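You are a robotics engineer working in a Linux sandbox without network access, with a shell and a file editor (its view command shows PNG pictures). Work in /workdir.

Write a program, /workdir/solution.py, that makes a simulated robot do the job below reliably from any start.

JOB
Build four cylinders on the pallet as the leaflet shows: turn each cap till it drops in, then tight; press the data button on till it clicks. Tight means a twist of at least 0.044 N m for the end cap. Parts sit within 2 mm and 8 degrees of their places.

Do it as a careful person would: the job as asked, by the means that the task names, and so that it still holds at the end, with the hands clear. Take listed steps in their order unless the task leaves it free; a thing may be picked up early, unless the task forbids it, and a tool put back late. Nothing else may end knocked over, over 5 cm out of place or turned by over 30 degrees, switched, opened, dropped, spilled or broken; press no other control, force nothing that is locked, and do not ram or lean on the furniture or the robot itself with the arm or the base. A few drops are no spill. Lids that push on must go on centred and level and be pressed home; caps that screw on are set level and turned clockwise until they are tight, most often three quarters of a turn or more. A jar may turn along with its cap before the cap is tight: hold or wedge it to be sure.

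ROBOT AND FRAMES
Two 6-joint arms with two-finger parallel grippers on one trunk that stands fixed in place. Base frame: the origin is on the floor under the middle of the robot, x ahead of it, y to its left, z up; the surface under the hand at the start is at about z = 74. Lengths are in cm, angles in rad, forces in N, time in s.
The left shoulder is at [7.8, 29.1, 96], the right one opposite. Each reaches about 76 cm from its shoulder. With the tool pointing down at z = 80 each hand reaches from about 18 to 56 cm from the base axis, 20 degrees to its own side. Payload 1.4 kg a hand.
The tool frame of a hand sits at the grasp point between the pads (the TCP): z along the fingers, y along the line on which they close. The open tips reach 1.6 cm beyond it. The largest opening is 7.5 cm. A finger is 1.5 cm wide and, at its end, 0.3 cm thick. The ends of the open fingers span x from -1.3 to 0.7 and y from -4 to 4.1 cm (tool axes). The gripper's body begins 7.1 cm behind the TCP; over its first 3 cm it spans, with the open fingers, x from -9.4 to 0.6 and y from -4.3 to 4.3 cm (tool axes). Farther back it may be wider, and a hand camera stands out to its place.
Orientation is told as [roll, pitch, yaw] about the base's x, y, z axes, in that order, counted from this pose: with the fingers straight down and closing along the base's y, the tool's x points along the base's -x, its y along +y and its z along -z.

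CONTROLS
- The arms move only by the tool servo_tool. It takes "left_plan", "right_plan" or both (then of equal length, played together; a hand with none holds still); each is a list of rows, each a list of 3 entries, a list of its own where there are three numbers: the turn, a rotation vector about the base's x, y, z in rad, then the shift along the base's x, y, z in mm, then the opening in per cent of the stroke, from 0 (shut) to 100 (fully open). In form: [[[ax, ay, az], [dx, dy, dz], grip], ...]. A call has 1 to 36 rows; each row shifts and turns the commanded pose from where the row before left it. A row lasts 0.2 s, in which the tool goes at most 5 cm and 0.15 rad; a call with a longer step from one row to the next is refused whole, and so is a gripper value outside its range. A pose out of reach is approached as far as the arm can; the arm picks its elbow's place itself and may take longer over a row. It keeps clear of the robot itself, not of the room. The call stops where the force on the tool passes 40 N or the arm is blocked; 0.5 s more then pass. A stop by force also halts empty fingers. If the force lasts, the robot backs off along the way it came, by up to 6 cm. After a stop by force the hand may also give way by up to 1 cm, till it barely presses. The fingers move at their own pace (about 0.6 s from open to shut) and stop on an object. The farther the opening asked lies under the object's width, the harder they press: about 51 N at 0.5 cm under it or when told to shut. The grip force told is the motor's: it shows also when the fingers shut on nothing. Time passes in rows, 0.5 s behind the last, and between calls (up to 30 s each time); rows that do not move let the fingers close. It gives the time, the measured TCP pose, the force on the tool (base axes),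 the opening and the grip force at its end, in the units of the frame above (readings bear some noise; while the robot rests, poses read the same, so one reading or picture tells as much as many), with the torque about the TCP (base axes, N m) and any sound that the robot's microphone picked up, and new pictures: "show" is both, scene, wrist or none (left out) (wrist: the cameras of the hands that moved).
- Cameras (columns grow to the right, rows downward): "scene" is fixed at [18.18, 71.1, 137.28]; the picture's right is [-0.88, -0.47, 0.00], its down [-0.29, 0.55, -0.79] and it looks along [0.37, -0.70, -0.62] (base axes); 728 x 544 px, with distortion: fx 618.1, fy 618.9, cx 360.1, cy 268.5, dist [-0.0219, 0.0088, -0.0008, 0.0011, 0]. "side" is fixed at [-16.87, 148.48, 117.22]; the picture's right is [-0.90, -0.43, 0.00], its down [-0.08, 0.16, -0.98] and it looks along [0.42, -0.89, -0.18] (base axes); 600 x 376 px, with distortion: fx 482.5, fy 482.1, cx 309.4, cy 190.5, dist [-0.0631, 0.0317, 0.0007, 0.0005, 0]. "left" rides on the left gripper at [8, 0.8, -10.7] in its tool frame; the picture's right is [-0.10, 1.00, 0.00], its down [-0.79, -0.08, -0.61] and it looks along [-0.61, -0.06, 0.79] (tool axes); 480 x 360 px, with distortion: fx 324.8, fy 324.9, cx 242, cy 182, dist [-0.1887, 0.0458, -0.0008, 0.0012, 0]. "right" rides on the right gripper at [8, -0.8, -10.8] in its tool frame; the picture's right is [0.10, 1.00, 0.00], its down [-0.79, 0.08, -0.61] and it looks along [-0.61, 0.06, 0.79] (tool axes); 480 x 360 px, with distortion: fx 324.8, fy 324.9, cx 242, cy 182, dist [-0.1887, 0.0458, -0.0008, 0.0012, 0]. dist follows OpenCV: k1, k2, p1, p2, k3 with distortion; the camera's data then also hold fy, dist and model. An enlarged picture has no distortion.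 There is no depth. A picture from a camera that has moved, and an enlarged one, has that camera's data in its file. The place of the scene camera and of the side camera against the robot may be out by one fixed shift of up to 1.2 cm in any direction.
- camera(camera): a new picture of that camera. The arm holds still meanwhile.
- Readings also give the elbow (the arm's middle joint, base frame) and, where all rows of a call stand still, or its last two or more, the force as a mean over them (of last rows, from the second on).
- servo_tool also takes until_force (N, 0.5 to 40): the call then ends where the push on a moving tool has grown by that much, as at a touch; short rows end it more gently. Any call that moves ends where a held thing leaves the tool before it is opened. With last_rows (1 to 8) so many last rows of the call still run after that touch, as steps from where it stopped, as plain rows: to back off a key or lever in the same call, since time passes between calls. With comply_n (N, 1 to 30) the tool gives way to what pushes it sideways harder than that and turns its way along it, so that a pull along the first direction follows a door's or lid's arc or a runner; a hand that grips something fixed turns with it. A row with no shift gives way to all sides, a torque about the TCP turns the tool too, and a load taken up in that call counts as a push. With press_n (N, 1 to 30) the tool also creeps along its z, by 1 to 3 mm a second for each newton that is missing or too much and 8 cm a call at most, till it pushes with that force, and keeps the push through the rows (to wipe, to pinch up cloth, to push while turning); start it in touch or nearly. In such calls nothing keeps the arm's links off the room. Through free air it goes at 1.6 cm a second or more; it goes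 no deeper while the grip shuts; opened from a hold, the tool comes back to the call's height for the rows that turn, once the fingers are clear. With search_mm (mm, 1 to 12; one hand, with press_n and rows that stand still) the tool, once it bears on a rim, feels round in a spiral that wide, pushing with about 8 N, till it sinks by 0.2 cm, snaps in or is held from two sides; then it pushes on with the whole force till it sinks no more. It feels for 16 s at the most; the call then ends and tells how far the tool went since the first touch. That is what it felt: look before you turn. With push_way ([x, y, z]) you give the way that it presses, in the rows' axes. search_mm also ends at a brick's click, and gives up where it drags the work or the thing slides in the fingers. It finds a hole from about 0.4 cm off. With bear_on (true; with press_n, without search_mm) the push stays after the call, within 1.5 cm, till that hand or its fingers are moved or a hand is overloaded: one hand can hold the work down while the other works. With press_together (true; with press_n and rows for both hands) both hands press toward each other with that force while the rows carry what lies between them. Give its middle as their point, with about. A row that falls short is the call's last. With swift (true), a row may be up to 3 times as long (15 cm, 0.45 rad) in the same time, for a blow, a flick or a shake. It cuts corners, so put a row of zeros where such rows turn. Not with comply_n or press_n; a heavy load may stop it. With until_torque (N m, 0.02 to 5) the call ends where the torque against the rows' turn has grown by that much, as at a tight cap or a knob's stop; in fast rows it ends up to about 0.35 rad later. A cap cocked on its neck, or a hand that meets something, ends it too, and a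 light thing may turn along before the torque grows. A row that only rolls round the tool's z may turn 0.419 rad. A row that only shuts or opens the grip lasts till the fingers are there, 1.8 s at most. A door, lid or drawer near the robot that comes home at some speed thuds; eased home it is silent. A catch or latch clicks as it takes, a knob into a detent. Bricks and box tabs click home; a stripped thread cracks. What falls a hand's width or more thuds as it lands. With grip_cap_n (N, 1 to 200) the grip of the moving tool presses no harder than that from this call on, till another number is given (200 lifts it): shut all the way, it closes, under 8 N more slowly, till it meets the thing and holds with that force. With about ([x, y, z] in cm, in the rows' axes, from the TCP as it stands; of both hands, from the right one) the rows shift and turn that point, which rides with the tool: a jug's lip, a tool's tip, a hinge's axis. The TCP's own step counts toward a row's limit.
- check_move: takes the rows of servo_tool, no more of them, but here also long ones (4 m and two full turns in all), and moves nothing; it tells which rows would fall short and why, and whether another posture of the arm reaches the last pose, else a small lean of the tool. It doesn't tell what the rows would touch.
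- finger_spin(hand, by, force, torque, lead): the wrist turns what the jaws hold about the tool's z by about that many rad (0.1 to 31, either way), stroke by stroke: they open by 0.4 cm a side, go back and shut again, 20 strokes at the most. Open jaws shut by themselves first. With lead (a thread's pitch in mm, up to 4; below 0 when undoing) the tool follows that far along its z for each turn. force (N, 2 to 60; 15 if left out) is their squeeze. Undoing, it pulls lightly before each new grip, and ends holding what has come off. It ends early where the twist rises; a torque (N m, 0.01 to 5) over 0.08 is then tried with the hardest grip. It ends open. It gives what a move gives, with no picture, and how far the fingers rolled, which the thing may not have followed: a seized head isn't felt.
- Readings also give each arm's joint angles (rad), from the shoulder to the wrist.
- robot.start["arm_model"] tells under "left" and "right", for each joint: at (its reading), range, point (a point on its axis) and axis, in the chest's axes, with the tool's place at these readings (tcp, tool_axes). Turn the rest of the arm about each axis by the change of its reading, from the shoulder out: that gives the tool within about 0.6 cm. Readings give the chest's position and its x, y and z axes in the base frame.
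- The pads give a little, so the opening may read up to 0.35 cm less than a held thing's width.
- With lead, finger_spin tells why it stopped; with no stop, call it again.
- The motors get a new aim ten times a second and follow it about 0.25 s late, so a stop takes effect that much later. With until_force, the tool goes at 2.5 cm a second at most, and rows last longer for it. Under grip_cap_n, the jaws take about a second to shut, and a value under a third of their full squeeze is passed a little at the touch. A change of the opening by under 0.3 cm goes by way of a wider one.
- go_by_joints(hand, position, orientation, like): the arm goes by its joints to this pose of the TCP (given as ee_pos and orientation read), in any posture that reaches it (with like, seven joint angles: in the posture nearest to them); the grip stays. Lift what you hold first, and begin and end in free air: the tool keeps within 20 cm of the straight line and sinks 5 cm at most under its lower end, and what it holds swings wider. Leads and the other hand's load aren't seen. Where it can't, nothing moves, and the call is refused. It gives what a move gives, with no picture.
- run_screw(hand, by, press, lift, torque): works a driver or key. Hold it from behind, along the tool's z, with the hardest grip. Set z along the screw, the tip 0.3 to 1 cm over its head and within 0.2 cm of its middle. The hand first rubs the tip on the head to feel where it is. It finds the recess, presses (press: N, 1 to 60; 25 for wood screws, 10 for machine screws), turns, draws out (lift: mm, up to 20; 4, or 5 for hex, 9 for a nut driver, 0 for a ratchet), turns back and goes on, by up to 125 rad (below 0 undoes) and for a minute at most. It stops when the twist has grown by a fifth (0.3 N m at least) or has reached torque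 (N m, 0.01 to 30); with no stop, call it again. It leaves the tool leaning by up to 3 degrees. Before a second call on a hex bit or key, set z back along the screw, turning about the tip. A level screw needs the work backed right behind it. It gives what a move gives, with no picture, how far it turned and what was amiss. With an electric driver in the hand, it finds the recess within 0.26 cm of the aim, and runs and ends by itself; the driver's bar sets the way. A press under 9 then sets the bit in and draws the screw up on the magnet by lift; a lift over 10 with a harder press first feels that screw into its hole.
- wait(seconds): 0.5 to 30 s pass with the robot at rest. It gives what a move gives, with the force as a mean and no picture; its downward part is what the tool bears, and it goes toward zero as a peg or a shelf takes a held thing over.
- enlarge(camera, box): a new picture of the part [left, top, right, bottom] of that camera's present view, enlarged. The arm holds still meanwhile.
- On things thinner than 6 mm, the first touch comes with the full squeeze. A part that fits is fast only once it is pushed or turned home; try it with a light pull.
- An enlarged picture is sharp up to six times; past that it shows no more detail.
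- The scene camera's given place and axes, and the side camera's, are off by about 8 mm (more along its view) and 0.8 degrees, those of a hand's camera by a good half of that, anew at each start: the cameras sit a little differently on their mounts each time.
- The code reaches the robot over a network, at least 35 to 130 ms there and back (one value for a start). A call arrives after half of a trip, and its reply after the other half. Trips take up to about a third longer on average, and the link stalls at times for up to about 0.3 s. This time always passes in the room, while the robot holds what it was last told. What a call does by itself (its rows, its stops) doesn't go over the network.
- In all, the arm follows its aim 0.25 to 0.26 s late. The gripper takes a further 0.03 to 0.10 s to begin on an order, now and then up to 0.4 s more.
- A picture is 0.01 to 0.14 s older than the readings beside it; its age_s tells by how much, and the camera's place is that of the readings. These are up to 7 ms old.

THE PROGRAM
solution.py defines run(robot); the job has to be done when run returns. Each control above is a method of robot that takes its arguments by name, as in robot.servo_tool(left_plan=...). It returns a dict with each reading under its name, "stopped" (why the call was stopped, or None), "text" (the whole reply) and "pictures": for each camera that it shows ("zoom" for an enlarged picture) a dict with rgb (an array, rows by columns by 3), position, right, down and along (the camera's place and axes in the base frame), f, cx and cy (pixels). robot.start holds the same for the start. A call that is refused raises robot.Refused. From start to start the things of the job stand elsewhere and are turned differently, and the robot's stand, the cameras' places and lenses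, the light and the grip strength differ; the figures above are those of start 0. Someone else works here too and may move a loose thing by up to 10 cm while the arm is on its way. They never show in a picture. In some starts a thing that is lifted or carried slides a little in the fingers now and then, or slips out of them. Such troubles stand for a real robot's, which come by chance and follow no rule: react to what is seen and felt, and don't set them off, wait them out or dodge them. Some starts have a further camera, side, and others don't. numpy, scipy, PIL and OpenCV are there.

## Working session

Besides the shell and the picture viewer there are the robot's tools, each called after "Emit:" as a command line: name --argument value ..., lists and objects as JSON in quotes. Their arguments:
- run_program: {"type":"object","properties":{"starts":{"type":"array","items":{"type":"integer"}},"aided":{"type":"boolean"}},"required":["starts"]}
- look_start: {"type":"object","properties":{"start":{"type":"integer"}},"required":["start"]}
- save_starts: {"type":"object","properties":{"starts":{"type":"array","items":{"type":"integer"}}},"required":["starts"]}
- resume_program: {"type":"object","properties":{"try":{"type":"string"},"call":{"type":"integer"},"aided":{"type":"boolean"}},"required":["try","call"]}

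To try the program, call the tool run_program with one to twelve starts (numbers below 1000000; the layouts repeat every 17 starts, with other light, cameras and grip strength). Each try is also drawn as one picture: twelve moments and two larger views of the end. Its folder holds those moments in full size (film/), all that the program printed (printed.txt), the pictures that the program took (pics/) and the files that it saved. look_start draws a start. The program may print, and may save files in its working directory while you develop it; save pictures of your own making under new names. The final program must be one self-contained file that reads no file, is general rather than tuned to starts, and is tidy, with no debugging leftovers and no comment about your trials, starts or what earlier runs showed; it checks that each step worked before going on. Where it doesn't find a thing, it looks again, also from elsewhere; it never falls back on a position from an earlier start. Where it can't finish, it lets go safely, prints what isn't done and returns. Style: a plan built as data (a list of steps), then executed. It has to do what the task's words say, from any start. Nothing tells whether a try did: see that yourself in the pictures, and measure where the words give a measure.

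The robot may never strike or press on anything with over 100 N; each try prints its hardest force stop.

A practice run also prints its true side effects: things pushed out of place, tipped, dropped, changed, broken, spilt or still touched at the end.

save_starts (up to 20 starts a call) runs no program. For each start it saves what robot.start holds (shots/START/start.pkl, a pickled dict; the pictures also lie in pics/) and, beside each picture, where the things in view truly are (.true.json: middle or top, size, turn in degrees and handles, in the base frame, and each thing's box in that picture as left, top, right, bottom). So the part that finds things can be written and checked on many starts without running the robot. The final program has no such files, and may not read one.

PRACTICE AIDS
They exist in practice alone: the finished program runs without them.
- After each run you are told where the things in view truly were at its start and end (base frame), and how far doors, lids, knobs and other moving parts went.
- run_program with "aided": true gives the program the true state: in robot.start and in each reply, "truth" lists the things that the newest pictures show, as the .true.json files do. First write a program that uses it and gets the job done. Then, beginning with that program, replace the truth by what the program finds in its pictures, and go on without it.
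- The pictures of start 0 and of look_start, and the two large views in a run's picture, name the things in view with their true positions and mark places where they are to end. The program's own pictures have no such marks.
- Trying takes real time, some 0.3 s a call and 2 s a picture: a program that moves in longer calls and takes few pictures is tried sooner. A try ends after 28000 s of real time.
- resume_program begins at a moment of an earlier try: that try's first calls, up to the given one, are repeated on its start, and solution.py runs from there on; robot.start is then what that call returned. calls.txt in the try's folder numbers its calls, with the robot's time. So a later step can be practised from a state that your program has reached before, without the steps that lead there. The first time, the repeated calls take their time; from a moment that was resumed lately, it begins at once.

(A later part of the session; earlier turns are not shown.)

```bash
cd /workdir && wc -l src/*.py && cat src/e_job.py
```

```text
  342 src/a_base.py
  454 src/b_vision.py
  376 src/c_hand.py
  138 src/d_route.py
  578 src/e_job.py
 1888 total


# ----------------------------------------------------------------------------------------- job

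# Poses of the left hand as Hand.polar gives them; those of the right hand are their mirror images.
PARK = (19.0, 0.55, 100.0, -0.25, 0.19)
LOOKOUTS = ((24.0, -0.45, 100.0, 0.0, 0.3), (24.0, -0.7, 101.0, 0.0, -0.05),
            (20.0, 0.0, 101.0, 0.0, 0.0), (38.0, -0.3, 99.0, 0.0, 0.3), (38.0, -0.8, 97.0, 0.0, 0.15))
TIGHT = 0.044                              # N m
SUNK = 0.2                                 # a cap that stands no higher over its seat has dropped in
ATTEMPTS = 6


class Job:
    """What is known of the table, and the moves that the steps of the plan are made of."""

    def __init__(self, robot):
        self.hands = [Hand(robot, side) for side in ("left", "right")]
        self.scene = Eye(robot, "scene")
        self.pallet, self.middle = None, None          # the pallet's pose; the y of the work place
        self.filled = [[] for _ in range(PIN + 1)]     # the kinds that sit at each place
        self.loose = []
        self.stands = []                               # wherever a part has stood on the table
        self.mirages = []                              # sightings that a closer look did not bear out
        self.tried = []                                # (hand, point, yaw) of the present step's attempts
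        self.taken_from = None                         # where the part that is held stood
        self.unseen = None                             # a place on which its last part did not show
        self.busy = None                               # the hand that is not parked

    # ---- finding things

    def missing(self):
        """The kinds of which more are needed than are known."""
        known = [part.kind for part in self.loose] + sum(self.filled, [hand.kind for hand in self.hands])
        return [kind for kind in KINDS if known.count(kind) < kind.count]

    def viewpoints(self):
        """Yields cameras, each after it has got a new view of the table."""
        for lookout in LOOKOUTS:
            for hand in sorted(self.hands, key=lambda hand: hand is not self.busy):
                self.take_over(hand)
                hand.travel(hand.mirrored(*lookout), None if hand.kind else STROKE)
                yield hand
            if lookout is LOOKOUTS[0]:
                self.take_over(None)
                yield self.scene

    def survey(self, enough):
        """Looks for the pallet and the missing parts from one viewpoint after another."""
        found = False
        for eye in self.viewpoints():
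            pallet = self.find_pallet(eye)
            if pallet and not found:
                self.pallet, found = pallet, True
            if found:                      # all cameras' sightings are lined up by the pallet
                self.scan(eye, self.pallet.p - (pallet or self.pallet).p)
                if enough():
                    return
        if not found:
            raise Trouble("the pallet was not found")

    def find_pallet(self, eye):
        """The pallet's pose as this camera sees it, or None."""
        area, facing = ((around(self.pallet.p, 16.0), self.pallet.R[:, 0]) if self.pallet
                        else (WORK_AREA, heading(0.0)))
        match = eye.find_pallet(eye.look(), self.filled, area, facing)
        return eye.level(match.pose, PLATE) if match.good() else None

    def scan(self, eye, shift):
        """Goes over the camera's view piece by piece and notes the missing parts that it shows."""
        tried, screen = [], pallet_screen(self.pallet.shifted(-shift), self.filled)
        area = [(max(WORK_AREA[0][0], self.pallet.p[0] - 32.0), self.pallet.p[0] + 27.0),
                (self.pallet.p[1] - 48.0, self.pallet.p[1] + 48.0)]
        for middle in itertools.product((0.5, 0.2, 0.8), repeat=2):
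            if not self.missing():
                break
            shot = eye.enlarge(eye.size * middle, 0.4 * eye.size[0])
            for kind in self.missing():
                for place in candidates(shot, kind, area):
                    if any(other is kind and norm(place - seen) < 1.5 for other, seen in tried):
                        continue
                    tried.append((kind, place))
                    match = not self.is_known(kind, place + shift) and eye.examine(shot, kind, place, 1.0, screen)
                    if match and not self.is_known(kind, eye.grounded(match.pose.p) + shift):
                        self.note(kind, eye.grounded(match.pose.p) + shift)

    def is_known(self, kind, place):
        """Whether a sighting is on the pallet, at a known part, or has twice proved false."""
        on_pallet = (np.abs((self.pallet.inv() @ place)[:2]) < PLATE_HALF).all()
        known = any(norm((part.place - place)[:2]) < (3.2 if part.kind is kind else 2.0) for part in self.loose)
        return on_pallet or known or sum(other is kind and norm((seen - place)[:2]) < 3.2
                                         for other, seen in self.mirages) > 1

    def note(self, kind, place):
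        self.loose.append(Loose(kind, place))
        self.stands.append(place)
        return self.loose[-1]

    def spot(self, place, height):
        """The point at this height over the plate in the middle of a pocket, or on the pin."""
        return self.pallet @ np.r_[(POCKETS + ((0.0, 0.0),))[place], height]

    def track_pallet(self, hand, *balls):
        """Fits the pallet anew in the view of a hand that is over it; returns a picture of the balls."""
        spread = [0.5, 0.5, 0.3, 0.01, 0.01, 0.02]
        for radius in (3.0, 6.0):
            shots = [hand.look()] + ([hand.look(*balls)] if balls else [])
            match = fit_pallet(shots[:1], self.filled, self.pallet, spread, 0.35, hand.solids())
            if not match.good(0.7):
                match = max(match, pallet_near(shots[0], self.filled, self.pallet, radius, hand.solids()),
                            key=lambda m: m.quality)
            if match.good(0.6):
                break
            hand.rest(3)
        else:
            raise Trouble("the pallet is not where it was")
        if balls:
            match = fit_pallet(shots, self.filled, match.pose, spread, 0.15, hand.solids())
        self.pallet = hand.level(match.pose, PLATE)
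        shots[-1].camera = hand.camera
        return shots[-1]

    def surround(self, place, kind):
        """What hides the lower edges of a part that sinks into its place."""
        rim = 1.45 if self.filled[place][:1] not in ([], [kind]) else -0.12
        return [drum(Pose(self.spot(place, 0.0)), 3.0, -3.0, 1.7 if kind is CAP else rim)]

    def sight(self, hand, place):
        """Looks at a place and at the held part; returns the place's middle at the plate's height."""
        kind = hand.kind
        shot = self.track_pallet(hand, (self.spot(place, 0.8), 2.8), kind.ball(hand.part.p, 0.5))
        hand.check_hold(shot, self.surround(place, kind))
        middle = self.spot(place, 0.0)
        if self.filled[place]:
            base = Pose(self.spot(place, -POCKET_DEPTH))
            match = fit_part(shot, self.filled[place][0], base, [0.1, 0.1, 0.1, 0.005, 0.005, 1.0], 0.15,
                             hand.solids() + [drum(self.pallet, 20.0, -3.0, 0.0)])
            if match.good(0.6):
                middle = match.pose.p + UP * POCKET_DEPTH
        return middle

    # ---- carrying

    def take_over(self, hand):
        """Makes this hand the one that works; the other is parked."""
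        if self.busy not in (None, hand):
            self.busy.travel(self.busy.mirrored(*PARK))
        self.busy = hand

    def come_over(self, hand, kind, place, height, yaw, lean, opening=None):
        """Takes the hand to where it holds a part of this kind at a height over the place."""
        self.take_over(hand)
        for _ in range(3):
            above = self.spot(place, height)
            if not hand.reaches(grasp_pose(kind, self.spot(place, kind.seat), yaw, lean), 0.2):
                break
            hand.travel(grasp_pose(kind, above, yaw, lean), opening)
            self.track_pallet(hand)
            if norm(self.spot(place, height) - above) < 1.5:
                return
        raise Trouble("the pallet has moved away")

    def room(self):
        return Room(self.middle, self.pallet, self.filled, self.loose, self.tried)

    def choose(self, kind, place):
        """The part for this place and its carries, leaving the other places parts that suit them."""
        if not any(part.kind is kind for part in self.loose):
            self.survey(lambda: any(part.kind is kind for part in self.loose))
        parts = [part for part in self.loose if part.kind is kind]
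        if not parts:
            raise Trouble(f"no {kind.name} was found")
        room = self.room()
        places = [place] + [step.place for step in PLAN if step.kind is kind and step.place != place
                            and kind not in self.filled[step.place]]
        ends = [self.spot(other, kind.seat) for other in places[:len(parts)]]
        costs = [[min([way.cost for way in room.carries(self.hands, kind, part.place, end)] + [4.0])
                  for part in parts] for end in ends]
        part = parts[linear_sum_assignment(costs)[1][0]]
        inward = unit(np.array([38.0, self.middle, TABLE]) - part.place)
        for doubt in (0.0, 1.0, 2.0):          # at the edge of the reach, a closer look has to decide
            start = part.place + doubt * inward
            routes = [[way] for way in room.carries(self.hands, kind, start, ends[0])[:1]]
            if not routes or routes[0][0].cost > 2.0:
                for spot in room.free_spots(self.stands, (start + ends[0]) / 2, 4, kind.radius + 2.0):
                    routes += [[first, second] for first in room.carries(self.hands, kind, start, spot)[:1]
                               for second in room.carries(self.hands, kind, spot, ends[0])[:1]]
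            if routes:
                part.place = start
                return part, min(routes, key=lambda route: route[-1].cost + 0.3 * route[0].cost + 0.8 * len(route))
        self.loose.remove(part)
        raise Trouble(f"no way was found to carry the {kind.name}")

    def fetch(self, kind, place):
        """Brings a part of this kind to well above the place; returns the hand that holds it."""
        for _ in range(ATTEMPTS + 2):
            part, route = self.choose(kind, place)
            for way in route:
                if not self.pick(way, part):
                    break
                if way is route[-1]:
                    self.tried.append((way.hand, way.to, way.put))
                    self.come_over(way.hand, kind, place, max(kind.mouth + 2.0, 3.6), way.put, way.lean)
                    return way.hand
                part = self.set_down(way.hand, way.to, way.put, way.lean)
        raise Trouble(f"the {kind.name} could not be taken")

    def pick(self, way, part):
        """Takes the part; False if it stands elsewhere now, so that its carry has to be planned anew."""
        hand, kind = way.hand, part.kind
        self.take_over(hand)
        self.tried.append((hand, part.place, way.take))
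        hand.travel(backed_off(grasp_pose(kind, part.place, way.take, way.lean), HOVER), kind.width + GAPE)
        self.loose.remove(part)
        screen = pallet_screen(self.pallet, self.filled)
        for _ in range(2):
            seen = hand.find_part(kind, part.place, screen, [other.place for other in self.loose if other.kind is kind])
            if seen and (norm(seen.p - part.place) > 3.0
                         or not hand.reaches(grasp_pose(kind, seen.p, way.take, way.lean), 0.3)):
                self.note(kind, seen.p)
                return False
            self.taken_from = seen.p if seen else None
            if seen and hand.grasp(kind, seen, way.take, way.lean, screen):
                return True
        self.mirages.append((kind, part.place))
        raise Trouble(f"the {kind.name} is not where it was seen")

    def set_down(self, hand, spot, yaw, lean):
        """Stands the held part on the table and notes it there."""
        kind = hand.kind
        hand.travel(backed_off(grasp_pose(kind, spot, yaw, lean), HOVER))
        hand.check_hold()
        for height in (1.2, -0.3):
            hand.move(hand.placing(spot + UP * height), pace=1.0)
        place = np.r_[hand.part.p[:2], TABLE]
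        hand.release()
        hand.move(backed_off(hand.pose, HOVER), pace=1.5)
        seen = hand.find_part(kind, place, pallet_screen(self.pallet, self.filled))
        if seen is None:
            raise Trouble(f"the {kind.name} was lost in setting it down")
        return self.note(kind, seen.p)

    def put_aside(self, hand):
        """Stands the held part on an open spot that the hand can reach as it holds it."""
        room, lean = self.room(), yaw_and_lean(hand.placing(hand.part.p).R)[1]
        spots = room.free_spots(self.stands, hand.pose.p, 10, hand.kind.radius + 1.2) + [self.taken_from]
        ways = [(room.strain(hand, hand.kind, spot, swing, lean) + 0.05 * rank, swing, tuple(spot))
                for rank, spot in enumerate(spots) for swing in SWINGS]
        strain, swing, spot = min(ways, default=(np.inf, 0.0, None))
        if strain == np.inf:
            raise Trouble(f"no room was found to put the {hand.kind.name} down")
        self.set_down(hand, np.array(spot), bearing(spot - hand.base) + swing, lean)

    # ---- fitting

    def offset(self, hand, place):
        """How far the held part is from just meeting the rim of its place, by a new look."""
        middle = self.sight(hand, place)
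        return hand.part.p - middle - UP * hand.kind.mouth

    def hover(self, hand, place, off, aim, slack, sunk=0.0):
        """Brings the held part from one offset to just over the other; returns where it has got to."""
        clear, swing = 0.4, 1.2
        for slack in slack + 0.015 * np.arange(9):
            miss = off - aim - UP * clear
            goal = hand.placing(hand.part.p - miss * (0.7 if norm(miss[:2]) < 0.15 else 1.0))
            if yaw_and_lean(goal.R)[1] > STEEPEST + 0.15 or not hand.reaches(goal.shifted(UP * swing), 0.0):
                raise Trouble(f"the {hand.kind.name} lies too askew in the fingers")
            hand.dip(goal, swing + sunk, swing)
            off, sunk = self.offset(hand, place), 0.0
            say("hover", hand.kind.name, off, np.degrees(hand.part.axis[:2]), aim)
            if norm((off - aim)[:2]) < slack and off[2] < 1.4 and hand.part.tilt < 0.04:
                return off
        if norm((off - aim)[:2]) > 0.3 or off[2] > 1.4 or hand.part.tilt > 0.07:
            raise Trouble(f"the {hand.kind.name} could not be held over its place")
        return off

    def try_in(self, hand, place):
        """Centres the held part just over its place and lowers it, till it goes in."""
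< truncated lines 287-294 >
...(hand.pose.shifted(-UP * sunk), pace=0.4)
            landed = self.offset(hand, place)
            say("peck", kind.name, landed, np.degrees(hand.part.axis[:2]), tr(hand.part.p))
            if landed[2] < -0.4 * depth:
                return
            ray = hand.part.p - hand.camera.p  # resting on the rim, it shows exactly where it came down
            drift += np.clip(landed - landed[2] * ray / ray[2] - off, -0.12, 0.12) * [1, 1, 0]
        hand.move(hand.pose.shifted(UP * (sunk + 0.9)), pace=0.8)
        raise Trouble(f"the {kind.name} would not go in")

    def let_go(self, hand, place):
        """Opens the fingers from the part that has gone in, and draws them away."""
        self.filled[place].append(hand.kind)
        hand.release()
        hand.move(hand.pose.shifted(UP * 3.0), pace=0.8)

    def attend(self, place):
        """Has a hand over a place that is filled; returns it, with the yaw and the lean that suit it."""
        kind = self.filled[place][-1]
        home = self.spot(place, kind.seat)
        ways = self.room().carries(self.hands, kind, home, home)
        if not ways:
            raise Trouble(f"the {kind.name} is out of reach")
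        way = min(ways, key=lambda way: way.cost - (way.hand is self.busy))
        self.tried += [(way.hand, home, way.put)] * (kind is not CAP)
        self.come_over(way.hand, kind, place, kind.seat + kind.bite + 3.0, way.put, way.lean, kind.span)
        return way.hand, way.put, way.lean

    def inspect(self, hand, place):
        """The pose of the last part of a place, and how high it stands over its seat."""
        kind = self.filled[place][-1]
        shot = self.track_pallet(hand, (self.spot(place, 1.1), 2.9))
        home = Pose(self.spot(place, kind.seat))
        solids = hand.solids() + self.surround(place, kind)
        guesses = [home.shifted(UP * height) for height in np.arange(0.0, kind.mouth - kind.seat + 0.35, 0.7)]
        if kind is CAP:                    # off the middle, it lies with one side high
            guesses += [Pose(self.spot(place, kind.mouth - 0.05) + 0.15 * side, rot(0.095 * np.cross(side, UP)))
                        for side in circle(1.0, 0.0, 6)]
        match = max((fit_part(shot, kind, guess, [0.1, 0.1, 0.4, 0.04, 0.04, 1.0], 0.5, solids)
                     for guess in guesses), key=lambda m: m.weight)
        say("inspect", kind.name, match.pose.p - home.p, np.degrees(match.pose.axis[:2]), match.quality, match.samples, has_its_colour(shot, kind, match.pose), tr(home.p))
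        if not match.good(0.5) or (kind is CAP and not has_its_colour(shot, kind, match.pose)):
            self.unseen = place
            raise Trouble(f"the {kind.name} is not seen on its place")
        return match.pose, match.pose.p[2] - home.p[2] + kind.radius * max(0.0, match.pose.tilt - 0.03)

    def bear_on(self, hand, place, yaw, lean, load):
        """Presses both fingertips on the last part of a place; returns their pose, its top, the load."""
        kind, axes = self.filled[place][-1], tool_axes(yaw, lean)
        tips = axes @ [np.interp(lean, [-0.05, 0.05], [TIP_FAR, TIP_NEAR]), 0.0, TIP_Z + 0.05]
        top = self.inspect(hand, place)[0] @ (UP * kind.height)
        hand.dip(Pose(top + UP * 0.8 - tips, axes), 1.2, 1.2)
        top = self.inspect(hand, place)[0] @ (UP * kind.height)
        touch = Pose(top - tips, axes)
        load = min(load, hand.strongest(touch))
        hand.press((touch.shifted(UP * 0.5), 0.0), (touch, 0.0), (touch, load))
        say("pressed", load, hand.pose.p - touch.p, hand.reply[hand.name + "_force"], extra(hand))
        return touch, top, load

    def push(self, place, load):
        """Presses on the last part of a place; returns how high it then stands over its seat."""
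        hand, yaw, lean = self.attend(place)
        self.bear_on(hand, place, yaw, lean, load)
        hand.rise(2.5)
        return self.inspect(hand, place)[1]

    def twist(self, hand, place, lean, load):
        """Presses both fingertips on the cap and turns them clockwise; True if the cap held them up."""
        swing = min(0.6, self.sweep(hand, place, lean)[0] + 0.1)
        touch, top, load = self.bear_on(hand, place, self.facing(hand, place) + swing, lean, load)
        for angle in np.linspace(0.0, 2 * swing, int(2 * swing / 0.33) + 2)[1:]:
            goal = touch.turned(rot(-UP * angle), top)
            stopped = hand.press((goal, load), pace=0.9, until_torque=np.clip(0.0058 * load, 1.2 * TIGHT, 1.6 * TIGHT))
            say("turned", np.degrees(self.facing(hand, place) + swing - yaw_and_lean(hand.pose.R)[0]), hand.pose.p - goal.p, hand.reply[hand.name + "_force"], hand.reply[hand.name + "_wrist_torque"], tr(top), stopped)
            if stopped or norm((hand.pose.p - goal.p)[:2]) > 0.5:      # the tips must stay on the cap
                break
        hand.rise(2.5)
        return "torque" in (stopped or "")

    def facing(self, hand, place):
        return bearing(self.spot(place, 0.0) - hand.base)

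    def sweep(self, hand, place, lean):
        """The swings, in clockwise order, at which the hand can work on the cap of a place."""
        return self.room().sweep(hand, self.spot(place, CAP.seat), min(lean, STEEPEST - 0.01))[1]

    def pinch(self, hand, place, side, lean):
        """Closes the fingers lightly on a barrel and its cap: being equally wide, they line up."""
        barrel = self.filled[place][0]
        swing, lean = self.room().stance(hand, barrel, self.spot(place, 0.0), side * PI / 4, min(lean, STEEPEST))
        yaw = self.facing(hand, place) + swing
        hand.opening = barrel.width + 2.2
        hand.move(grasp_pose(barrel, self.spot(place, 2.6), yaw, lean), pace=1.8)
        self.track_pallet(hand)
        if not hand.settle(grasp_pose(barrel, self.spot(place, barrel.seat + 0.3), yaw, lean), 0.2):
            raise Trouble("the fingers did not get round the barrel")
        hand.opening = 0.0
        hand.rest(4, grip_cap_n=8.0)
        say("pinched", hand.width, tr(self.spot(place, 0.0)))
        hand.open(barrel.width + 2.2)
        hand.move(hand.pose.shifted(UP * 3.2), pace=1.2)
        say("unpinched", tr(self.spot(place, 0.0)))

    def lay_cap(self, hand, place):
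        """Lays the held cap on the middle of its barrel and opens the fingers."""
        off = self.hover(hand, place, self.offset(hand, place), np.zeros(3), 0.1)
        hand.move(hand.pose.shifted(-UP * off[2]), pace=0.4)
        self.filled[place].append(CAP)
        hand.release()
        say("laid", tr(self.spot(place, 0.0)))

    def lift_cap(self, hand, place, cap, yaw, lean):
        """Takes the cap that lies on a barrel by its rim, and lifts it off; False if that fails."""
        axes = tool_axes(yaw, lean)
        rim = cap @ (UP * CAP.height) - UP * CAP.radius * abs(cap.axis @ axes[:, 1])
        rim[2] = max(rim[2] - 0.22, self.spot(place, BARREL_TOP + 0.3)[2])
        goal = Pose(rim - axes @ [0.3 * np.clip(lean / 0.35, -1, 1), 0.0, TIP_Z + 0.25 * np.tan(abs(lean))], axes)
        hand.opening = CAP.width + GAPE
        if norm(rotvec(axes @ hand.pose.R.T)) > 0.15:
            hand.move(hand.pose.shifted(UP * max(0.0, goal.p[2] + 1.6 - hand.pose.p[2])),
                      goal.shifted(UP * 1.6), pace=1.8)
            self.track_pallet(hand)
        for _ in range(3):
            if hand.settle(goal):
                hand.opening = CAP.width - 0.6
                hand.rest(4, grip_cap_n=CAP.squeeze)
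                say("regrip", hand.width, hand.pose.p - goal.p, rim[2] - PLATE, tr(self.spot(place, 0.0)))
                if hand.width < CAP.width - 0.3:
                    goal = goal.shifted(-0.06 * UP)
                elif hand.pose.p[2] - goal.p[2] + rim[2] > self.spot(place, BARREL_TOP + 0.15)[2]:
                    hand.kind, hand.grip = self.filled[place].pop(), hand.pose.inv() @ cap
                    hand.move(hand.pose.shifted(UP * 1.0), pace=0.5)
                    say("lifted", hand.width, tr(self.spot(place, 0.0)))
                    return True
                hand.open(CAP.width + GAPE)                            # it missed, or has the barrel too
        return False

    # ---- the steps

    def prepare(self, step):
        for hand in self.hands:
            hand.travel(hand.mirrored(*PARK))
        for hand in self.hands:
            hand.calibrate([hand.mirrored(*pose) for pose in (PARK,) + LOOKOUTS[:3]])
            hand.travel(hand.mirrored(*PARK))
        self.pallet = self.find_pallet(self.scene)
        aside = station_middle(self.scene.look(), self.pallet) - self.pallet.p[1] if self.pallet else 0.0
        self.survey(lambda: not self.missing())
        self.middle = self.pallet.p[1] + aside

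    def set_in(self, step):
        kind, place = step.kind, step.place
        if kind in self.filled[place]:
            hand = self.attend(place)[0]
        else:
            hand = self.fetch(kind, place)
            self.try_in(hand, place)
            self.let_go(hand, place)
        play = 0.15 + 0.25 * (kind.mouth - kind.seat)
        if self.inspect(hand, place)[1] > play and self.push(place, 5.0) > play:
            raise Trouble(f"the {kind.name} does not sit home")

    def press_home(self, step):
        for load in (10.0, 18.0, 26.0):
            if self.push(step.place, load) < 0.1 and any(hand.clicked for hand in self.hands):
                return
        raise Trouble("the data button did not click")

    def turn_in(self, step):
        """Tries the cap on its barrel, a twelfth of a turn farther each time, till it drops in."""
        place = step.place
        if CAP in self.filled[place]:
            hand, _, lean = self.attend(place)
        else:
            hand = self.fetch(CAP, place)
            lean = yaw_and_lean(hand.pose.R)[1]
            self.lay_cap(hand, place)
        sweep = self.sweep(hand, place, lean)
        for _ in range(10):
            cap, height = self.inspect(hand, place)
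            swing = wrap(yaw_and_lean(hand.pose.R)[0] - self.facing(hand, place))
            if height > SUNK and cap.tilt > 0.045:
                hand.move(hand.pose.shifted(UP * 2.0), pace=1.2)
                for side in (1, -1) if swing > 0 else (-1, 1):
                    self.pinch(hand, place, side, lean)
                cap, height = self.inspect(hand, place)
                swing = wrap(yaw_and_lean(hand.pose.R)[0] - self.facing(hand, place))
            if height <= SUNK:
                hand.move(hand.pose.shifted(UP * 2.0), pace=1.2)
                return
            # The cap is the same every four notches, so three notches back are as one onward.
            start, end = min(zip(sweep, np.roll(sweep, -1) if len(sweep) == 4 else sweep[1:]),
                             key=lambda turn: 0.02 * abs(turn[0] - swing) + (cap.tilt > 0.045)
                             * abs(cap.axis @ heading(self.facing(hand, place) + turn[0] + PI / 2)))
            if self.lift_cap(hand, place, cap, self.facing(hand, place) + start, lean):
                raised = hand.pose.shifted(UP * 0.6)
                hand.move(raised, raised.turned(rot(UP * (end - start)), hand.part.p), pace=1.5)
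                self.lay_cap(hand, place)
        raise Trouble("the end cap would not drop in")

    def tighten(self, step):
        """Turns the cap till it has twice in a row held the fingers up with more twist than is asked."""
        hand, _, lean = self.attend(step.place)
        held = []
        for load in (14.0, 14.0, 14.0, 14.0, 14.0, 17.0, 17.0, 20.0, 20.0):
            held.append(self.twist(hand, step.place, lean, load))
            if held[-2:] == [True, True]:
                break
        if self.inspect(hand, step.place)[1] > SUNK or held[-2:] != [True, True]:
            raise Trouble("the end cap did not get tight")

    # ---- going through the plan

    def get_clear(self, hand):
        """Opens the fingers from anything but a part that they rightly hold, and lifts the hand."""
        if not hand.holds():
            hand.kind, hand.opening = None, max(hand.opening, hand.width + 1.0)
        hand.rest(3)
        hand.rise(np.clip(CRUISE - hand.pose.p[2], 0.0, 5.0))

    def empty(self, hand):
        if hand.kind:
            self.take_over(hand)
            self.put_aside(hand)

    def recover(self):
        """After trouble: gets the working hand clear and empty, and looks the table over again."""
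        if self.busy:
            self.get_clear(self.busy)
        place, self.unseen = self.unseen, None
        kind = None if place is None else self.filled[place].pop()
        try:
            self.survey(lambda: not self.missing())
        finally:
            if kind in self.missing():         # as it has not turned up on the table, it is there after all
                self.filled[place].append(kind)
        for hand in self.hands:
            self.empty(hand)

    def carry_out(self, step):
        """Does a step, recovering from trouble a few times; returns the last trouble, or None."""
        trouble, self.tried = None, []
        for _ in range(ATTEMPTS):
            try:
                if trouble:
                    self.recover()
                return step.action(self, step)
            except Trouble as raised:
                trouble = raised
                print(f"{step}: {trouble}")
                say("TROUBLE", trouble)
        return trouble

    def finish(self):
        """Puts down whatever is still held and parks the hands."""
        for hand in sorted(self.hands, key=lambda hand: hand is not self.busy):
            for tidy in (self.get_clear, self.empty, lambda hand: hand.travel(hand.mirrored(*PARK))):
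                try:
                    tidy(hand)
                except Trouble as trouble:
                    print(f"in clearing up: {trouble}")


@dataclass(frozen=True)
class Step:
    action: object
    kind: Kind = None
    place: int = None

    def __str__(self):
        if self.kind is None:
            return "find the pallet and the parts"
        return f"{self.kind.name} on the pin" if self.place == PIN else f"{self.kind.name} at pocket {self.place + 1}"


BARRELS = (WIDE_BARREL, WIDE_BARREL, NARROW_BARREL, NARROW_BARREL)
PISTONS = (LARGE_PISTON, LARGE_PISTON, SMALL_PISTON, SMALL_PISTON)
FAR_FIRST = (0, 2, 3, 1)
PLAN = ([Step(Job.prepare), Step(Job.set_in, BUTTON, PIN), Step(Job.press_home, BUTTON, PIN)]
        + [Step(Job.set_in, BARRELS[pocket], pocket) for pocket in FAR_FIRST]
        + [Step(Job.set_in, PISTONS[pocket], pocket) for pocket in FAR_FIRST]
        + [Step(Job.set_in, SPRING, pocket) for pocket in FAR_FIRST]
        + [Step(action, CAP, pocket) for pocket in FAR_FIRST for action in (Job.turn_in, Job.tighten)])


def run(robot):
    job, steps = Job(robot), list(PLAN)
    while steps and job.carry_out(steps[0]) is None:
        steps.pop(0)
    job.finish()
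    if steps:
        print("Not done: " + "; ".join(str(step) for step in steps))
```

```bash
cd /workdir && cat src/c_hand.py
```

```text
# --------------------------------------------------------------------------------------- hands

@functools.lru_cache(maxsize=64)
def hand_points(opening, sign):
    """Balls [x, y, z, radius] in the tool frame that stand for the fingers, body and camera."""
    def line(a, b, count):
        return np.linspace(a, b, count)
    balls = [[[8.7, 0.9 * sign, -11.6, 2.0], [4.0, 0.0, -14.0, 2.0], [-4.4, 0.0, -14.0, 3.8]]]
    for s in (1, -1):
        y = s * (opening / 2 + 0.15)
        balls += [line([0.45, y, 1.45, 0.15], [0.3, y + s * 0.3, -1.1, 0.35], 5),
                  line([0.3, y + s * 0.3, -1.1, 0.35], [-0.2, y + s * 1.9, -6.4, 0.9], 6),
                  line([-0.55, y, 1.45, 0.15], [-4.7, y + s * 0.2, -3.0, 0.4], 8),
                  line([-4.7, y + s * 0.2, -3.0, 0.4], [-8.9, y + s * 0.4, -5.4, 1.2], 5),
                  line([0.0, s * 3.7, -7.7, 0.7], [-8.8, s * 3.7, -7.7, 0.7], 6)]
    return np.vstack(balls + [line([-8.8, -3.0, -7.7, 0.7], [-8.8, 3.0, -7.7, 0.7], 4)])


def linkage(model, angles):
    """The tool's pose at these joint angles, by the robot's arm model, and its Jacobian."""
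    chain, axes, points = Pose(), [], []
    for joint, angle in zip(JOINTS, angles):
        axis, point = unit(np.array(model["axis"][joint])), np.array(model["point"][joint])
        axes.append(chain.R @ axis)
        points.append(chain @ point)
        chain = chain @ Pose().turned(rot(axis * (angle - model["at"][joint])), point)
    tool = chain @ Pose(model["tcp"], rot(rotvec(np.transpose(model["tool_axes"]))))
    return tool, np.vstack([np.cross(axes, tool.p - points).T, np.transpose(axes)])


def joint_angles(model, angles, wanted):
    """The joint angles, found from these, at which the model's tool comes closest to the pose."""
    weights = np.repeat([1.0, 20.0], 3)
    for _ in range(14):
        tool, jacobian = linkage(model, angles)
        slopes = jacobian * weights[:, None]
        miss = np.r_[wanted.p - tool.p, rotvec(wanted.R @ tool.R.T)] * weights
        step = np.linalg.solve(slopes.T @ slopes + 4.0 * np.eye(6), slopes.T @ miss)
        angles = angles + step / max(1.0, np.abs(step).max() / 0.35)
        if np.abs(step).max() < 0.005:
            break
    return angles


def grasp_pose(kind, place, yaw, lean):
    """The tool's pose with a part that stands at the place between the fingertips."""
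    axes = tool_axes(yaw, lean)
    pinch = [0.3 * np.clip(lean / 0.35, -1, 1), 0.0, TIP_Z]
    return Pose(place + UP * (kind.height - kind.bite) - axes @ pinch, axes)


def backed_off(pose, distance):
    return pose.shifted(distance * unit(UP - pose.axis))


def rows_between(a, b, pace):
    """Rows of (turn, shift) that lead from one pose to the other at `pace` cm a row."""
    turn, shift = rotvec(b.R @ a.R.T), b.p - a.p
    if not (norm(shift) < 60.0 and TABLE - 12.0 < b.p[2] < TABLE + 40.0):
        raise Trouble("an arm was about to leave its work space")
    count = int(max(norm(shift) / pace, norm(turn) / min(0.08 * pace, 0.14))) + 1
    return [(turn / count, shift / count)] * count


class Hand(Eye):
    """An arm with its gripper and camera. Its pose is the reading, put right by what it sees."""

    def __init__(self, robot, side):
        super().__init__(robot, side)
        self.sign = 1.0 if side == "left" else -1.0
        self.base = np.array(robot.start["chest position"]) + [6.0, 30.0 * self.sign, 0.0]
        self.model = robot.start["arm_model"][side]
        self.offsets, self.doubt = np.zeros(6), np.diag(PLAY ** 2)     # of the joints from their readings
        self.learnt_at = np.full(6, np.inf)    # the joint angles at which these were last learnt
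        self.skew, self.sag, self.mount = np.eye(3), 0.0, Pose()       # what they leave unexplained
        self.load = 0.0                        # the force with which it is told to press down
        self.give = 10.5                       # how far it may be aimed beyond what it presses on
        self.clicked = False                   # whether a click was heard as it moved
        self.note(robot.start)
        self.mount = self.told_mount = self.pose.inv() @ told_pose(robot.start["pictures"][side])
        self.locate(self.reading)
        self.opening = self.width
        self.kind, self.grip = None, None      # what it holds, and its pose in the tool frame

    def note(self, reply):
        self.reply = reply
        self.width = reply[f"{self.name}_grip_width"]
        self.clicked |= any(sound in str(reply.get("heard")) for sound in ("click", "snap"))
        self.angles = np.array(reply[f"{self.name}_joint angles"])[JOINTS]
        axes = Rotation.from_euler("xyz", reply[f"{self.name}_orientation"]).as_matrix() @ DOWNWARD
        self.locate(Pose(reply[f"{self.name}_ee_pos"], axes))

    def locate(self, reading):
        self.reading = reading
        told, true = (linkage(self.model, self.angles + offsets)[0] for offsets in (0.0, self.offsets))
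        pose = reading @ told.inv() @ true
        self.pose = Pose(pose.p + UP * self.sag, pose.R @ self.skew)
        self.camera = self.pose @ self.mount

    def viewpoint(self, picture):
        self.locate(told_pose(picture) @ self.told_mount.inv())    # the arm may have settled since
        return self.camera

    @property
    def part(self):
        return self.pose @ self.grip

    def fingers(self):
        return [solid(self.pose @ body, 0.04) for side in (1, -1) for body in finger_corners(side, self.width)]

    def solids(self):
        beam = solid(list(itertools.product(*zip(*BEAM))), 0.3)
        return self.fingers() + [beam] + ([self.kind.hull(self.part, 0.04)] if self.kind else [])

    def learn(self, seen, z, noise):
        """Updates the joints' offsets, as a Kalman filter does, by a thing that stands upright at z."""
        jacobian = linkage(self.model, self.angles + self.offsets)[1]
        lever = np.cross(jacobian[3:].T, seen.p - self.pose.p)
        slopes = np.vstack([jacobian[3:5], jacobian[2] + lever[:, 2]])
        miss = np.r_[rotvec(turn_onto(seen.axis, UP))[:2], z - seen.p[2]]
        spread = slopes @ self.doubt @ slopes.T + np.diag(noise ** 2)
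        spread *= max(1.0, miss @ np.linalg.solve(spread, miss) / 9.0)     # a wild one counts less
        gain = self.doubt @ slopes.T @ np.linalg.inv(spread)
        self.offsets = self.offsets + gain @ miss
        self.doubt = self.doubt - gain @ slopes @ self.doubt + np.diag((0.01 * PLAY) ** 2)
        self.learnt_at = self.angles
        self.locate(self.reading)

    def level(self, seen, z):
        news, seen = min(1.0, np.abs(self.angles - self.learnt_at).max() / 0.4), self.pose.inv() @ seen
        self.skew, self.sag = np.eye(3), 0.0
        self.locate(self.reading)
        if news > 0.2:
            noise = np.array([0.008, 0.008, 0.2] if z == PLATE else [0.02, 0.02, 0.35])
            self.learn(self.pose @ seen, z, noise / np.sqrt(news))
        turn = turn_onto((self.pose @ seen).axis, UP)
        self.skew = rot(rotvec(self.pose.R.T @ turn @ self.pose.R))
        self.sag = z - (self.pose @ seen).turned(turn, self.pose.p).p[2]
        self.locate(self.reading)
        return self.pose @ seen

    def posture(self, pose):
        """For a pose of the tool: the wrist's distance from the shoulder, its bend past its end, its roll."""
        wrist = pose @ [-4.4, 0.0, -16.65] - self.base
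        out = unit(wrist * [1, 1, 0])
        lean = np.arctan2(pose.axis @ out, -pose.axis[2])
        far = wrist @ out - 2.0 - 7.38 * np.sin(lean)
        high = wrist[2] + 7.38 * np.cos(lean)
        span = np.hypot(far, high)
        elbow = np.arccos(np.clip((span ** 2 + 25.23 ** 2 - 26.4 ** 2) / (2 * span * 25.23), -1.0, 1.0))
        bend = np.arctan2(high, far) - elbow - lean - 0.21 - self.offsets[3]
        return span, bend, wrap(yaw_and_lean(pose.R)[0] - bearing(out))

    def reaches(self, pose, spare):
        """Whether the joints can take the tool there, with `spare` cm of the arm's length left."""
        span, bend, roll = self.posture(pose)
        return bool(14.0 < span < 51.4 - spare and bend < -0.04 * spare and abs(roll) < 1.85)

    def unease(self, pose):
        """A cost for coming near the end of the arm's stretch or of the wrist's bend."""
        span, bend, _ = self.posture(pose)
        return 0.2 * max(0.0, span - 47.0) ** 2 + 12.0 * max(0.0, bend + 0.12)

    def polar(self, pose):
        """A pose as distance from the arm's axis, bearing, height, yaw beyond the bearing, lean."""
        out = pose.p - self.base
        yaw, lean = yaw_and_lean(pose.R)
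        return np.array([norm(out[:2]), bearing(out), pose.p[2], wrap(yaw - bearing(out)), lean])

    def from_polar(self, far, angle, z, yaw, lean):
        return Pose(self.base * [1, 1, 0] + far * heading(angle) + z * UP, tool_axes(angle + yaw, lean))

    def mirrored(self, far, angle, z, yaw, lean):
        """This hand's counterpart of a pose of the left hand."""
        return self.from_polar(far, self.sign * angle, z, self.sign * yaw, lean)

    def send(self, rows, **options):
        """Plays rows of (turn, shift in cm); returns why they were stopped, or None."""
        grip = float(np.clip(100 * self.opening / STROKE, 0, 100))
        shortfalls = 0
        while rows:
            plan = [[[float(a) for a in turn], [10 * float(d) for d in shift], grip] for turn, shift in rows[:36]]
            self.note(self.call(self.robot.servo_tool, **{f"{self.name}_plan": plan}, **options))
            short = re.search(r"out of reach.*?row (\d+)", self.reply["text"])     # such a row is the call's last
            rows, shortfalls = rows[int(short[1]) if short else 36:], shortfalls + bool(short)
            if self.reply["stopped"] or shortfalls > 8:
                return self.reply["stopped"] or "out of reach"
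        return None

    def aim(self, goal, load=0.0):
        """The reading to send the soft arm to, so that the tool is at the goal and presses down so hard."""
        angles = self.angles + self.offsets
        angles = joint_angles(self.model, angles, linkage(self.model, angles)[0] @ self.pose.inv() @ goal)
        true, jacobian = linkage(self.model, angles)
        wrench = -load * np.r_[UP, np.cross(TIP_Z * goal.axis, UP)]
        told, _ = linkage(self.model, angles - self.offsets + jacobian.T @ wrench / STIFFNESS)
        return Pose(goal.p - UP * self.sag, goal.R @ self.skew.T) @ true.inv() @ told

    def move(self, *goals, pace=3.0):
        """Goes through the poses in straight lines, at `pace` cm a row; stretched, the arm would swing."""
        way, rows = [self.reading] + [self.aim(goal) for goal in goals], []
        for a, b in zip(way, way[1:]):
            span = max(self.posture(a)[0], self.posture(b)[0])
            rows += rows_between(a, b, min(pace, np.interp(span, [45.0, 49.0], [3.0, 1.2])))
        stopped = self.send(rows)
        if stopped:
            raise Trouble(f"the {self.name} arm was stopped: {stopped}")

    def dip(self, goal, rise, fall):
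        """Rises, moves as from here to the goal, and comes down, always from the same side.

        Coming the same way each time leaves the joints' friction the same, so small moves are true.
        """
        out = unit((self.pose.p - self.base) * [1, 1, 0])
        top = goal.shifted(UP * rise)
        self.move(self.pose.shifted(UP * rise), top.shifted(0.3 * (np.cross(UP, out) - out)),
                  top.shifted(-0.4 * UP), top.shifted(-fall * UP), pace=0.7)

    def settle(self, goal, leeway=0.0):
        """Comes down to a pose that is near, and puts right what the soft joints leave over."""
        self.move(goal, pace=0.8)
        for slack in np.linspace(0.2, 0.45, 10):
            off = self.pose.p - goal.p
            say("grasp err", off)
            if norm(off[:2]) > slack or off[2] < -0.7 * slack - leeway:
                self.dip(goal, 1.8, 1.6)
            elif off[2] > 0.5 * slack + leeway:
                self.move(self.pose.shifted(-UP * min(0.65 * off[2], 0.5)), pace=0.3)
            else:
                return True
        return False

    def strongest(self, goal):
        """The hardest that the fingertips can press at the goal."""
        return 10.0 * self.give / norm(self.aim(goal, 10.0).p - self.aim(goal).p)

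    def press(self, *stages, pace=0.6, **options):
        """Goes through (pose, load) stages, pressing straight down; returns why it stopped, or None."""
        way = [self.aim(*stage) for stage in ((self.pose, self.load),) + stages]
        stopped = self.send([row for a, b in zip(way, way[1:]) for row in rows_between(a, b, pace)],
                            **options)
        self.load = 0.0 if stopped else stages[-1][1]
        if "blocked" in (stopped or ""):
            self.give = max(0.87 * self.give, 7.5)
        return stopped

    def rise(self, height):
        """Takes any load off, and goes straight up."""
        self.press((self.pose, 0.0), (self.pose.shifted(UP * height), 0.0), pace=0.8)

    def rest(self, rows=1, **options):
        return self.send([(np.zeros(3), np.zeros(3))] * rows, **options)

    def open(self, width, **options):
        self.opening = width
        self.rest(2, **options)

    def way_point(self, far, angle, z, yaw, lean):
        """A pose on the way: clear of the beam and the shoulder, leaning as much as its reach asks for."""
        far = max(far, np.interp(z, [93.0, 99.0], [21.5 + 9.0 * lean, 0.0]))
        balls = hand_points(STROKE, self.sign)
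        pose = self.from_polar(far, angle, z, yaw, lean)
        while (box_distance(pose @ balls[:, :3], *BEAM) - balls[:, 3]).min() < 2.0:
            pose = pose.shifted([0.5, 0.0, 0.0])
        poses = [Pose(pose.p, tool_axes(angle + yaw, lean + more)) for more in np.arange(0.0, 0.6, 0.05)]
        return next((pose for spare in (1.5, 0.5) for pose in poses if self.reaches(pose, spare)), poses[0])

    def travel(self, goal, opening=None):
        """Goes up, draws in, swings round, reaches out and comes down to the goal."""
        a, b = self.polar(self.pose), self.polar(goal)
        way = []
        if norm((goal.p - self.pose.p)[:2]) > 5.0 or abs(a[3] - b[3]) > 0.6:
            near = min(a[0], b[0], 44.0 if abs(a[1] - b[1]) > 0.12 else np.inf)
            stops = [a, np.r_[a[:2], max(a[2], CRUISE), a[3:]],
                     np.r_[min(a[0], near), a[1], max(a[2], CRUISE), a[3], min(a[4], max(b[4], 0.3))],
                     np.r_[min(b[0], near), b[1], max(b[2], CRUISE), b[3], min(b[4], max(a[4], 0.3))],
                     np.r_[b[:2], max(b[2], CRUISE), b[3:]]]
            for start, end in zip(stops, stops[1:]):
                count = int(np.abs((end - start) * [1, start[0], 1, 25, 25]).max() / 7 + 0.99)
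                way += [self.way_point(*stop) for stop in np.linspace(start, end, count + 1)[1:]]
        self.opening = self.opening if opening is None else opening
        self.move(*way, goal, pace=3.0)
        if norm(goal.p - self.pose.p) > 0.9 and self.reply[f"{self.name}_force"][2] < 8.0:
            self.move(goal)
        if norm(goal.p - self.pose.p) > 2.0:
            raise Trouble(f"the {self.name} arm did not get where it was sent")

    def find_fingers(self):
        """Fits the fingers' outlines at two openings; the match shows how the camera sits off its place."""
        views = []
        for width in (7.0, 2.0):
            self.open(width)
            shot = self.look((self.pose @ [0.6, 0.0, 0.0], 0.375 * self.width + 1.7))
            shot.camera = self.told_mount
            views.append((shot, shot.rgb, lambda eye, w=self.width: finger_outline(w), lambda pose: []))
        match = fit_fingers(views)
        say("fingers", self.name, match.pose.p, match.quality)
        return match

    def calibrate(self, poses):
        """Learns where the camera sits, from the first of these poses at which the fingers show well."""
        best = Match(Pose())
        for pose in poses:
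            if not best.good(0.75):
                self.travel(pose)
                best = max(best, self.find_fingers(), key=lambda match: match.quality)
        if not best.good(0.55):
            raise Trouble(f"the {self.name} hand's camera does not show its fingers")
        self.mount = best.pose.inv() @ self.told_mount
        self.locate(self.reading)

    def find_part(self, kind, place, screen, others=()):
        """The pose of a part of this kind on the table near the place, and not one of the others."""
        for balls, reach in (([kind.ball(place, 2.5)], 3.5), ([], 13.0)):
            shot = self.look(*balls)
            near = [spot for spot in candidates(shot, kind, around(place, reach))
                    if all(norm(spot - other) > min(2.5, norm(spot - place)) for other in others)]
            for other in sorted(near, key=lambda spot: norm(spot - place))[:4] + [place] * len(balls):
                match = self.examine(shot, kind, other, 0.6, screen)
                if match:
                    return self.level(match.pose, TABLE)
        return None

    def grasp(self, kind, seen, yaw, lean, screen):
        """Closes in on a part that was seen from the hover, grips and lifts it; False if it is gone."""
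        gap = kind.bite + 0.9
        self.move(backed_off(grasp_pose(kind, seen.p, yaw, lean), gap), pace=1.2)
        shot = self.look(kind.ball(seen.p, 0.6))
        match = fit_part(shot, kind, seen, [0.3, 0.3, 0.3, 0.02, 0.02, 1.0], 0.5, self.solids() + screen)
        if not match.good():
            self.move(backed_off(self.pose, HOVER - gap), pace=1.2)
            return False
        seen = self.level(match.pose, TABLE)
        if not self.settle(grasp_pose(kind, seen.p, yaw, lean)):
            raise Trouble(f"the fingers did not get round the {kind.name}")
        self.opening = 0.0
        self.rest(6, grip_cap_n=kind.squeeze)
        self.kind, self.grip = kind, self.pose.inv() @ seen
        self.move(backed_off(self.pose, 2.5), pace=1.0)
        self.check_hold(solids=screen)
        return True

    def holds(self):
        return self.kind is not None and -0.5 < self.width - self.kind.width < 0.4

    def check_hold(self, shot=None, solids=()):
        """Makes sure that the part is still held, and sees how it lies in the fingers."""
        kind = self.kind
        if not self.holds():
            raise Trouble(f"the {kind.name} is not in the fingers")
        shot = shot or self.look(kind.ball(self.part.p, 0.6))
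        solids, pinch = self.fingers() + list(solids), self.pose @ (UP * TIP_Z)
        match = fit_part(shot, kind, self.part, [0.3, 0.3, 0.3, 0.06, 0.06, 1.0], 0.3, solids)
        for pivot in 0.15 * np.array([0, 1, -1, 2, -2, 3, -3]):
            if not match.good(0.7):            # it may have slid or pivoted
                guess = self.part.turned(rot(pivot * self.pose.R[:, 1]), pinch)
                other = fit_part(shot, kind, guess, [0.9, 0.9, 0.9, 0.06, 0.06, 1.0], 0.9, solids)
                between = abs((self.pose.inv() @ other.pose @ (UP * (kind.height - kind.bite)))[1]) < 0.25
                if between and other.good(max(0.72, match.quality + 0.15)):
                    match = other
        if not match.good(0.45):
            raise Trouble(f"the {kind.name} is not seen in the fingers")
        self.grip = self.pose.inv() @ match.pose
        say("grip", self.grip @ (UP * (kind.height - kind.bite)), self.grip.axis, self.width)

    def placing(self, point):
        """The tool's pose at which the held part stands upright on the point."""
        part = self.part
        return self.pose.turned(turn_onto(part.axis, UP), part.p).shifted(point - part.p)

    def release(self):
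        gap = 0.55 if self.kind is SPRING else 1.0         # wider, the tips could catch in the barrel
        self.opening, self.kind = self.width + gap, None
        self.rest(4)
```

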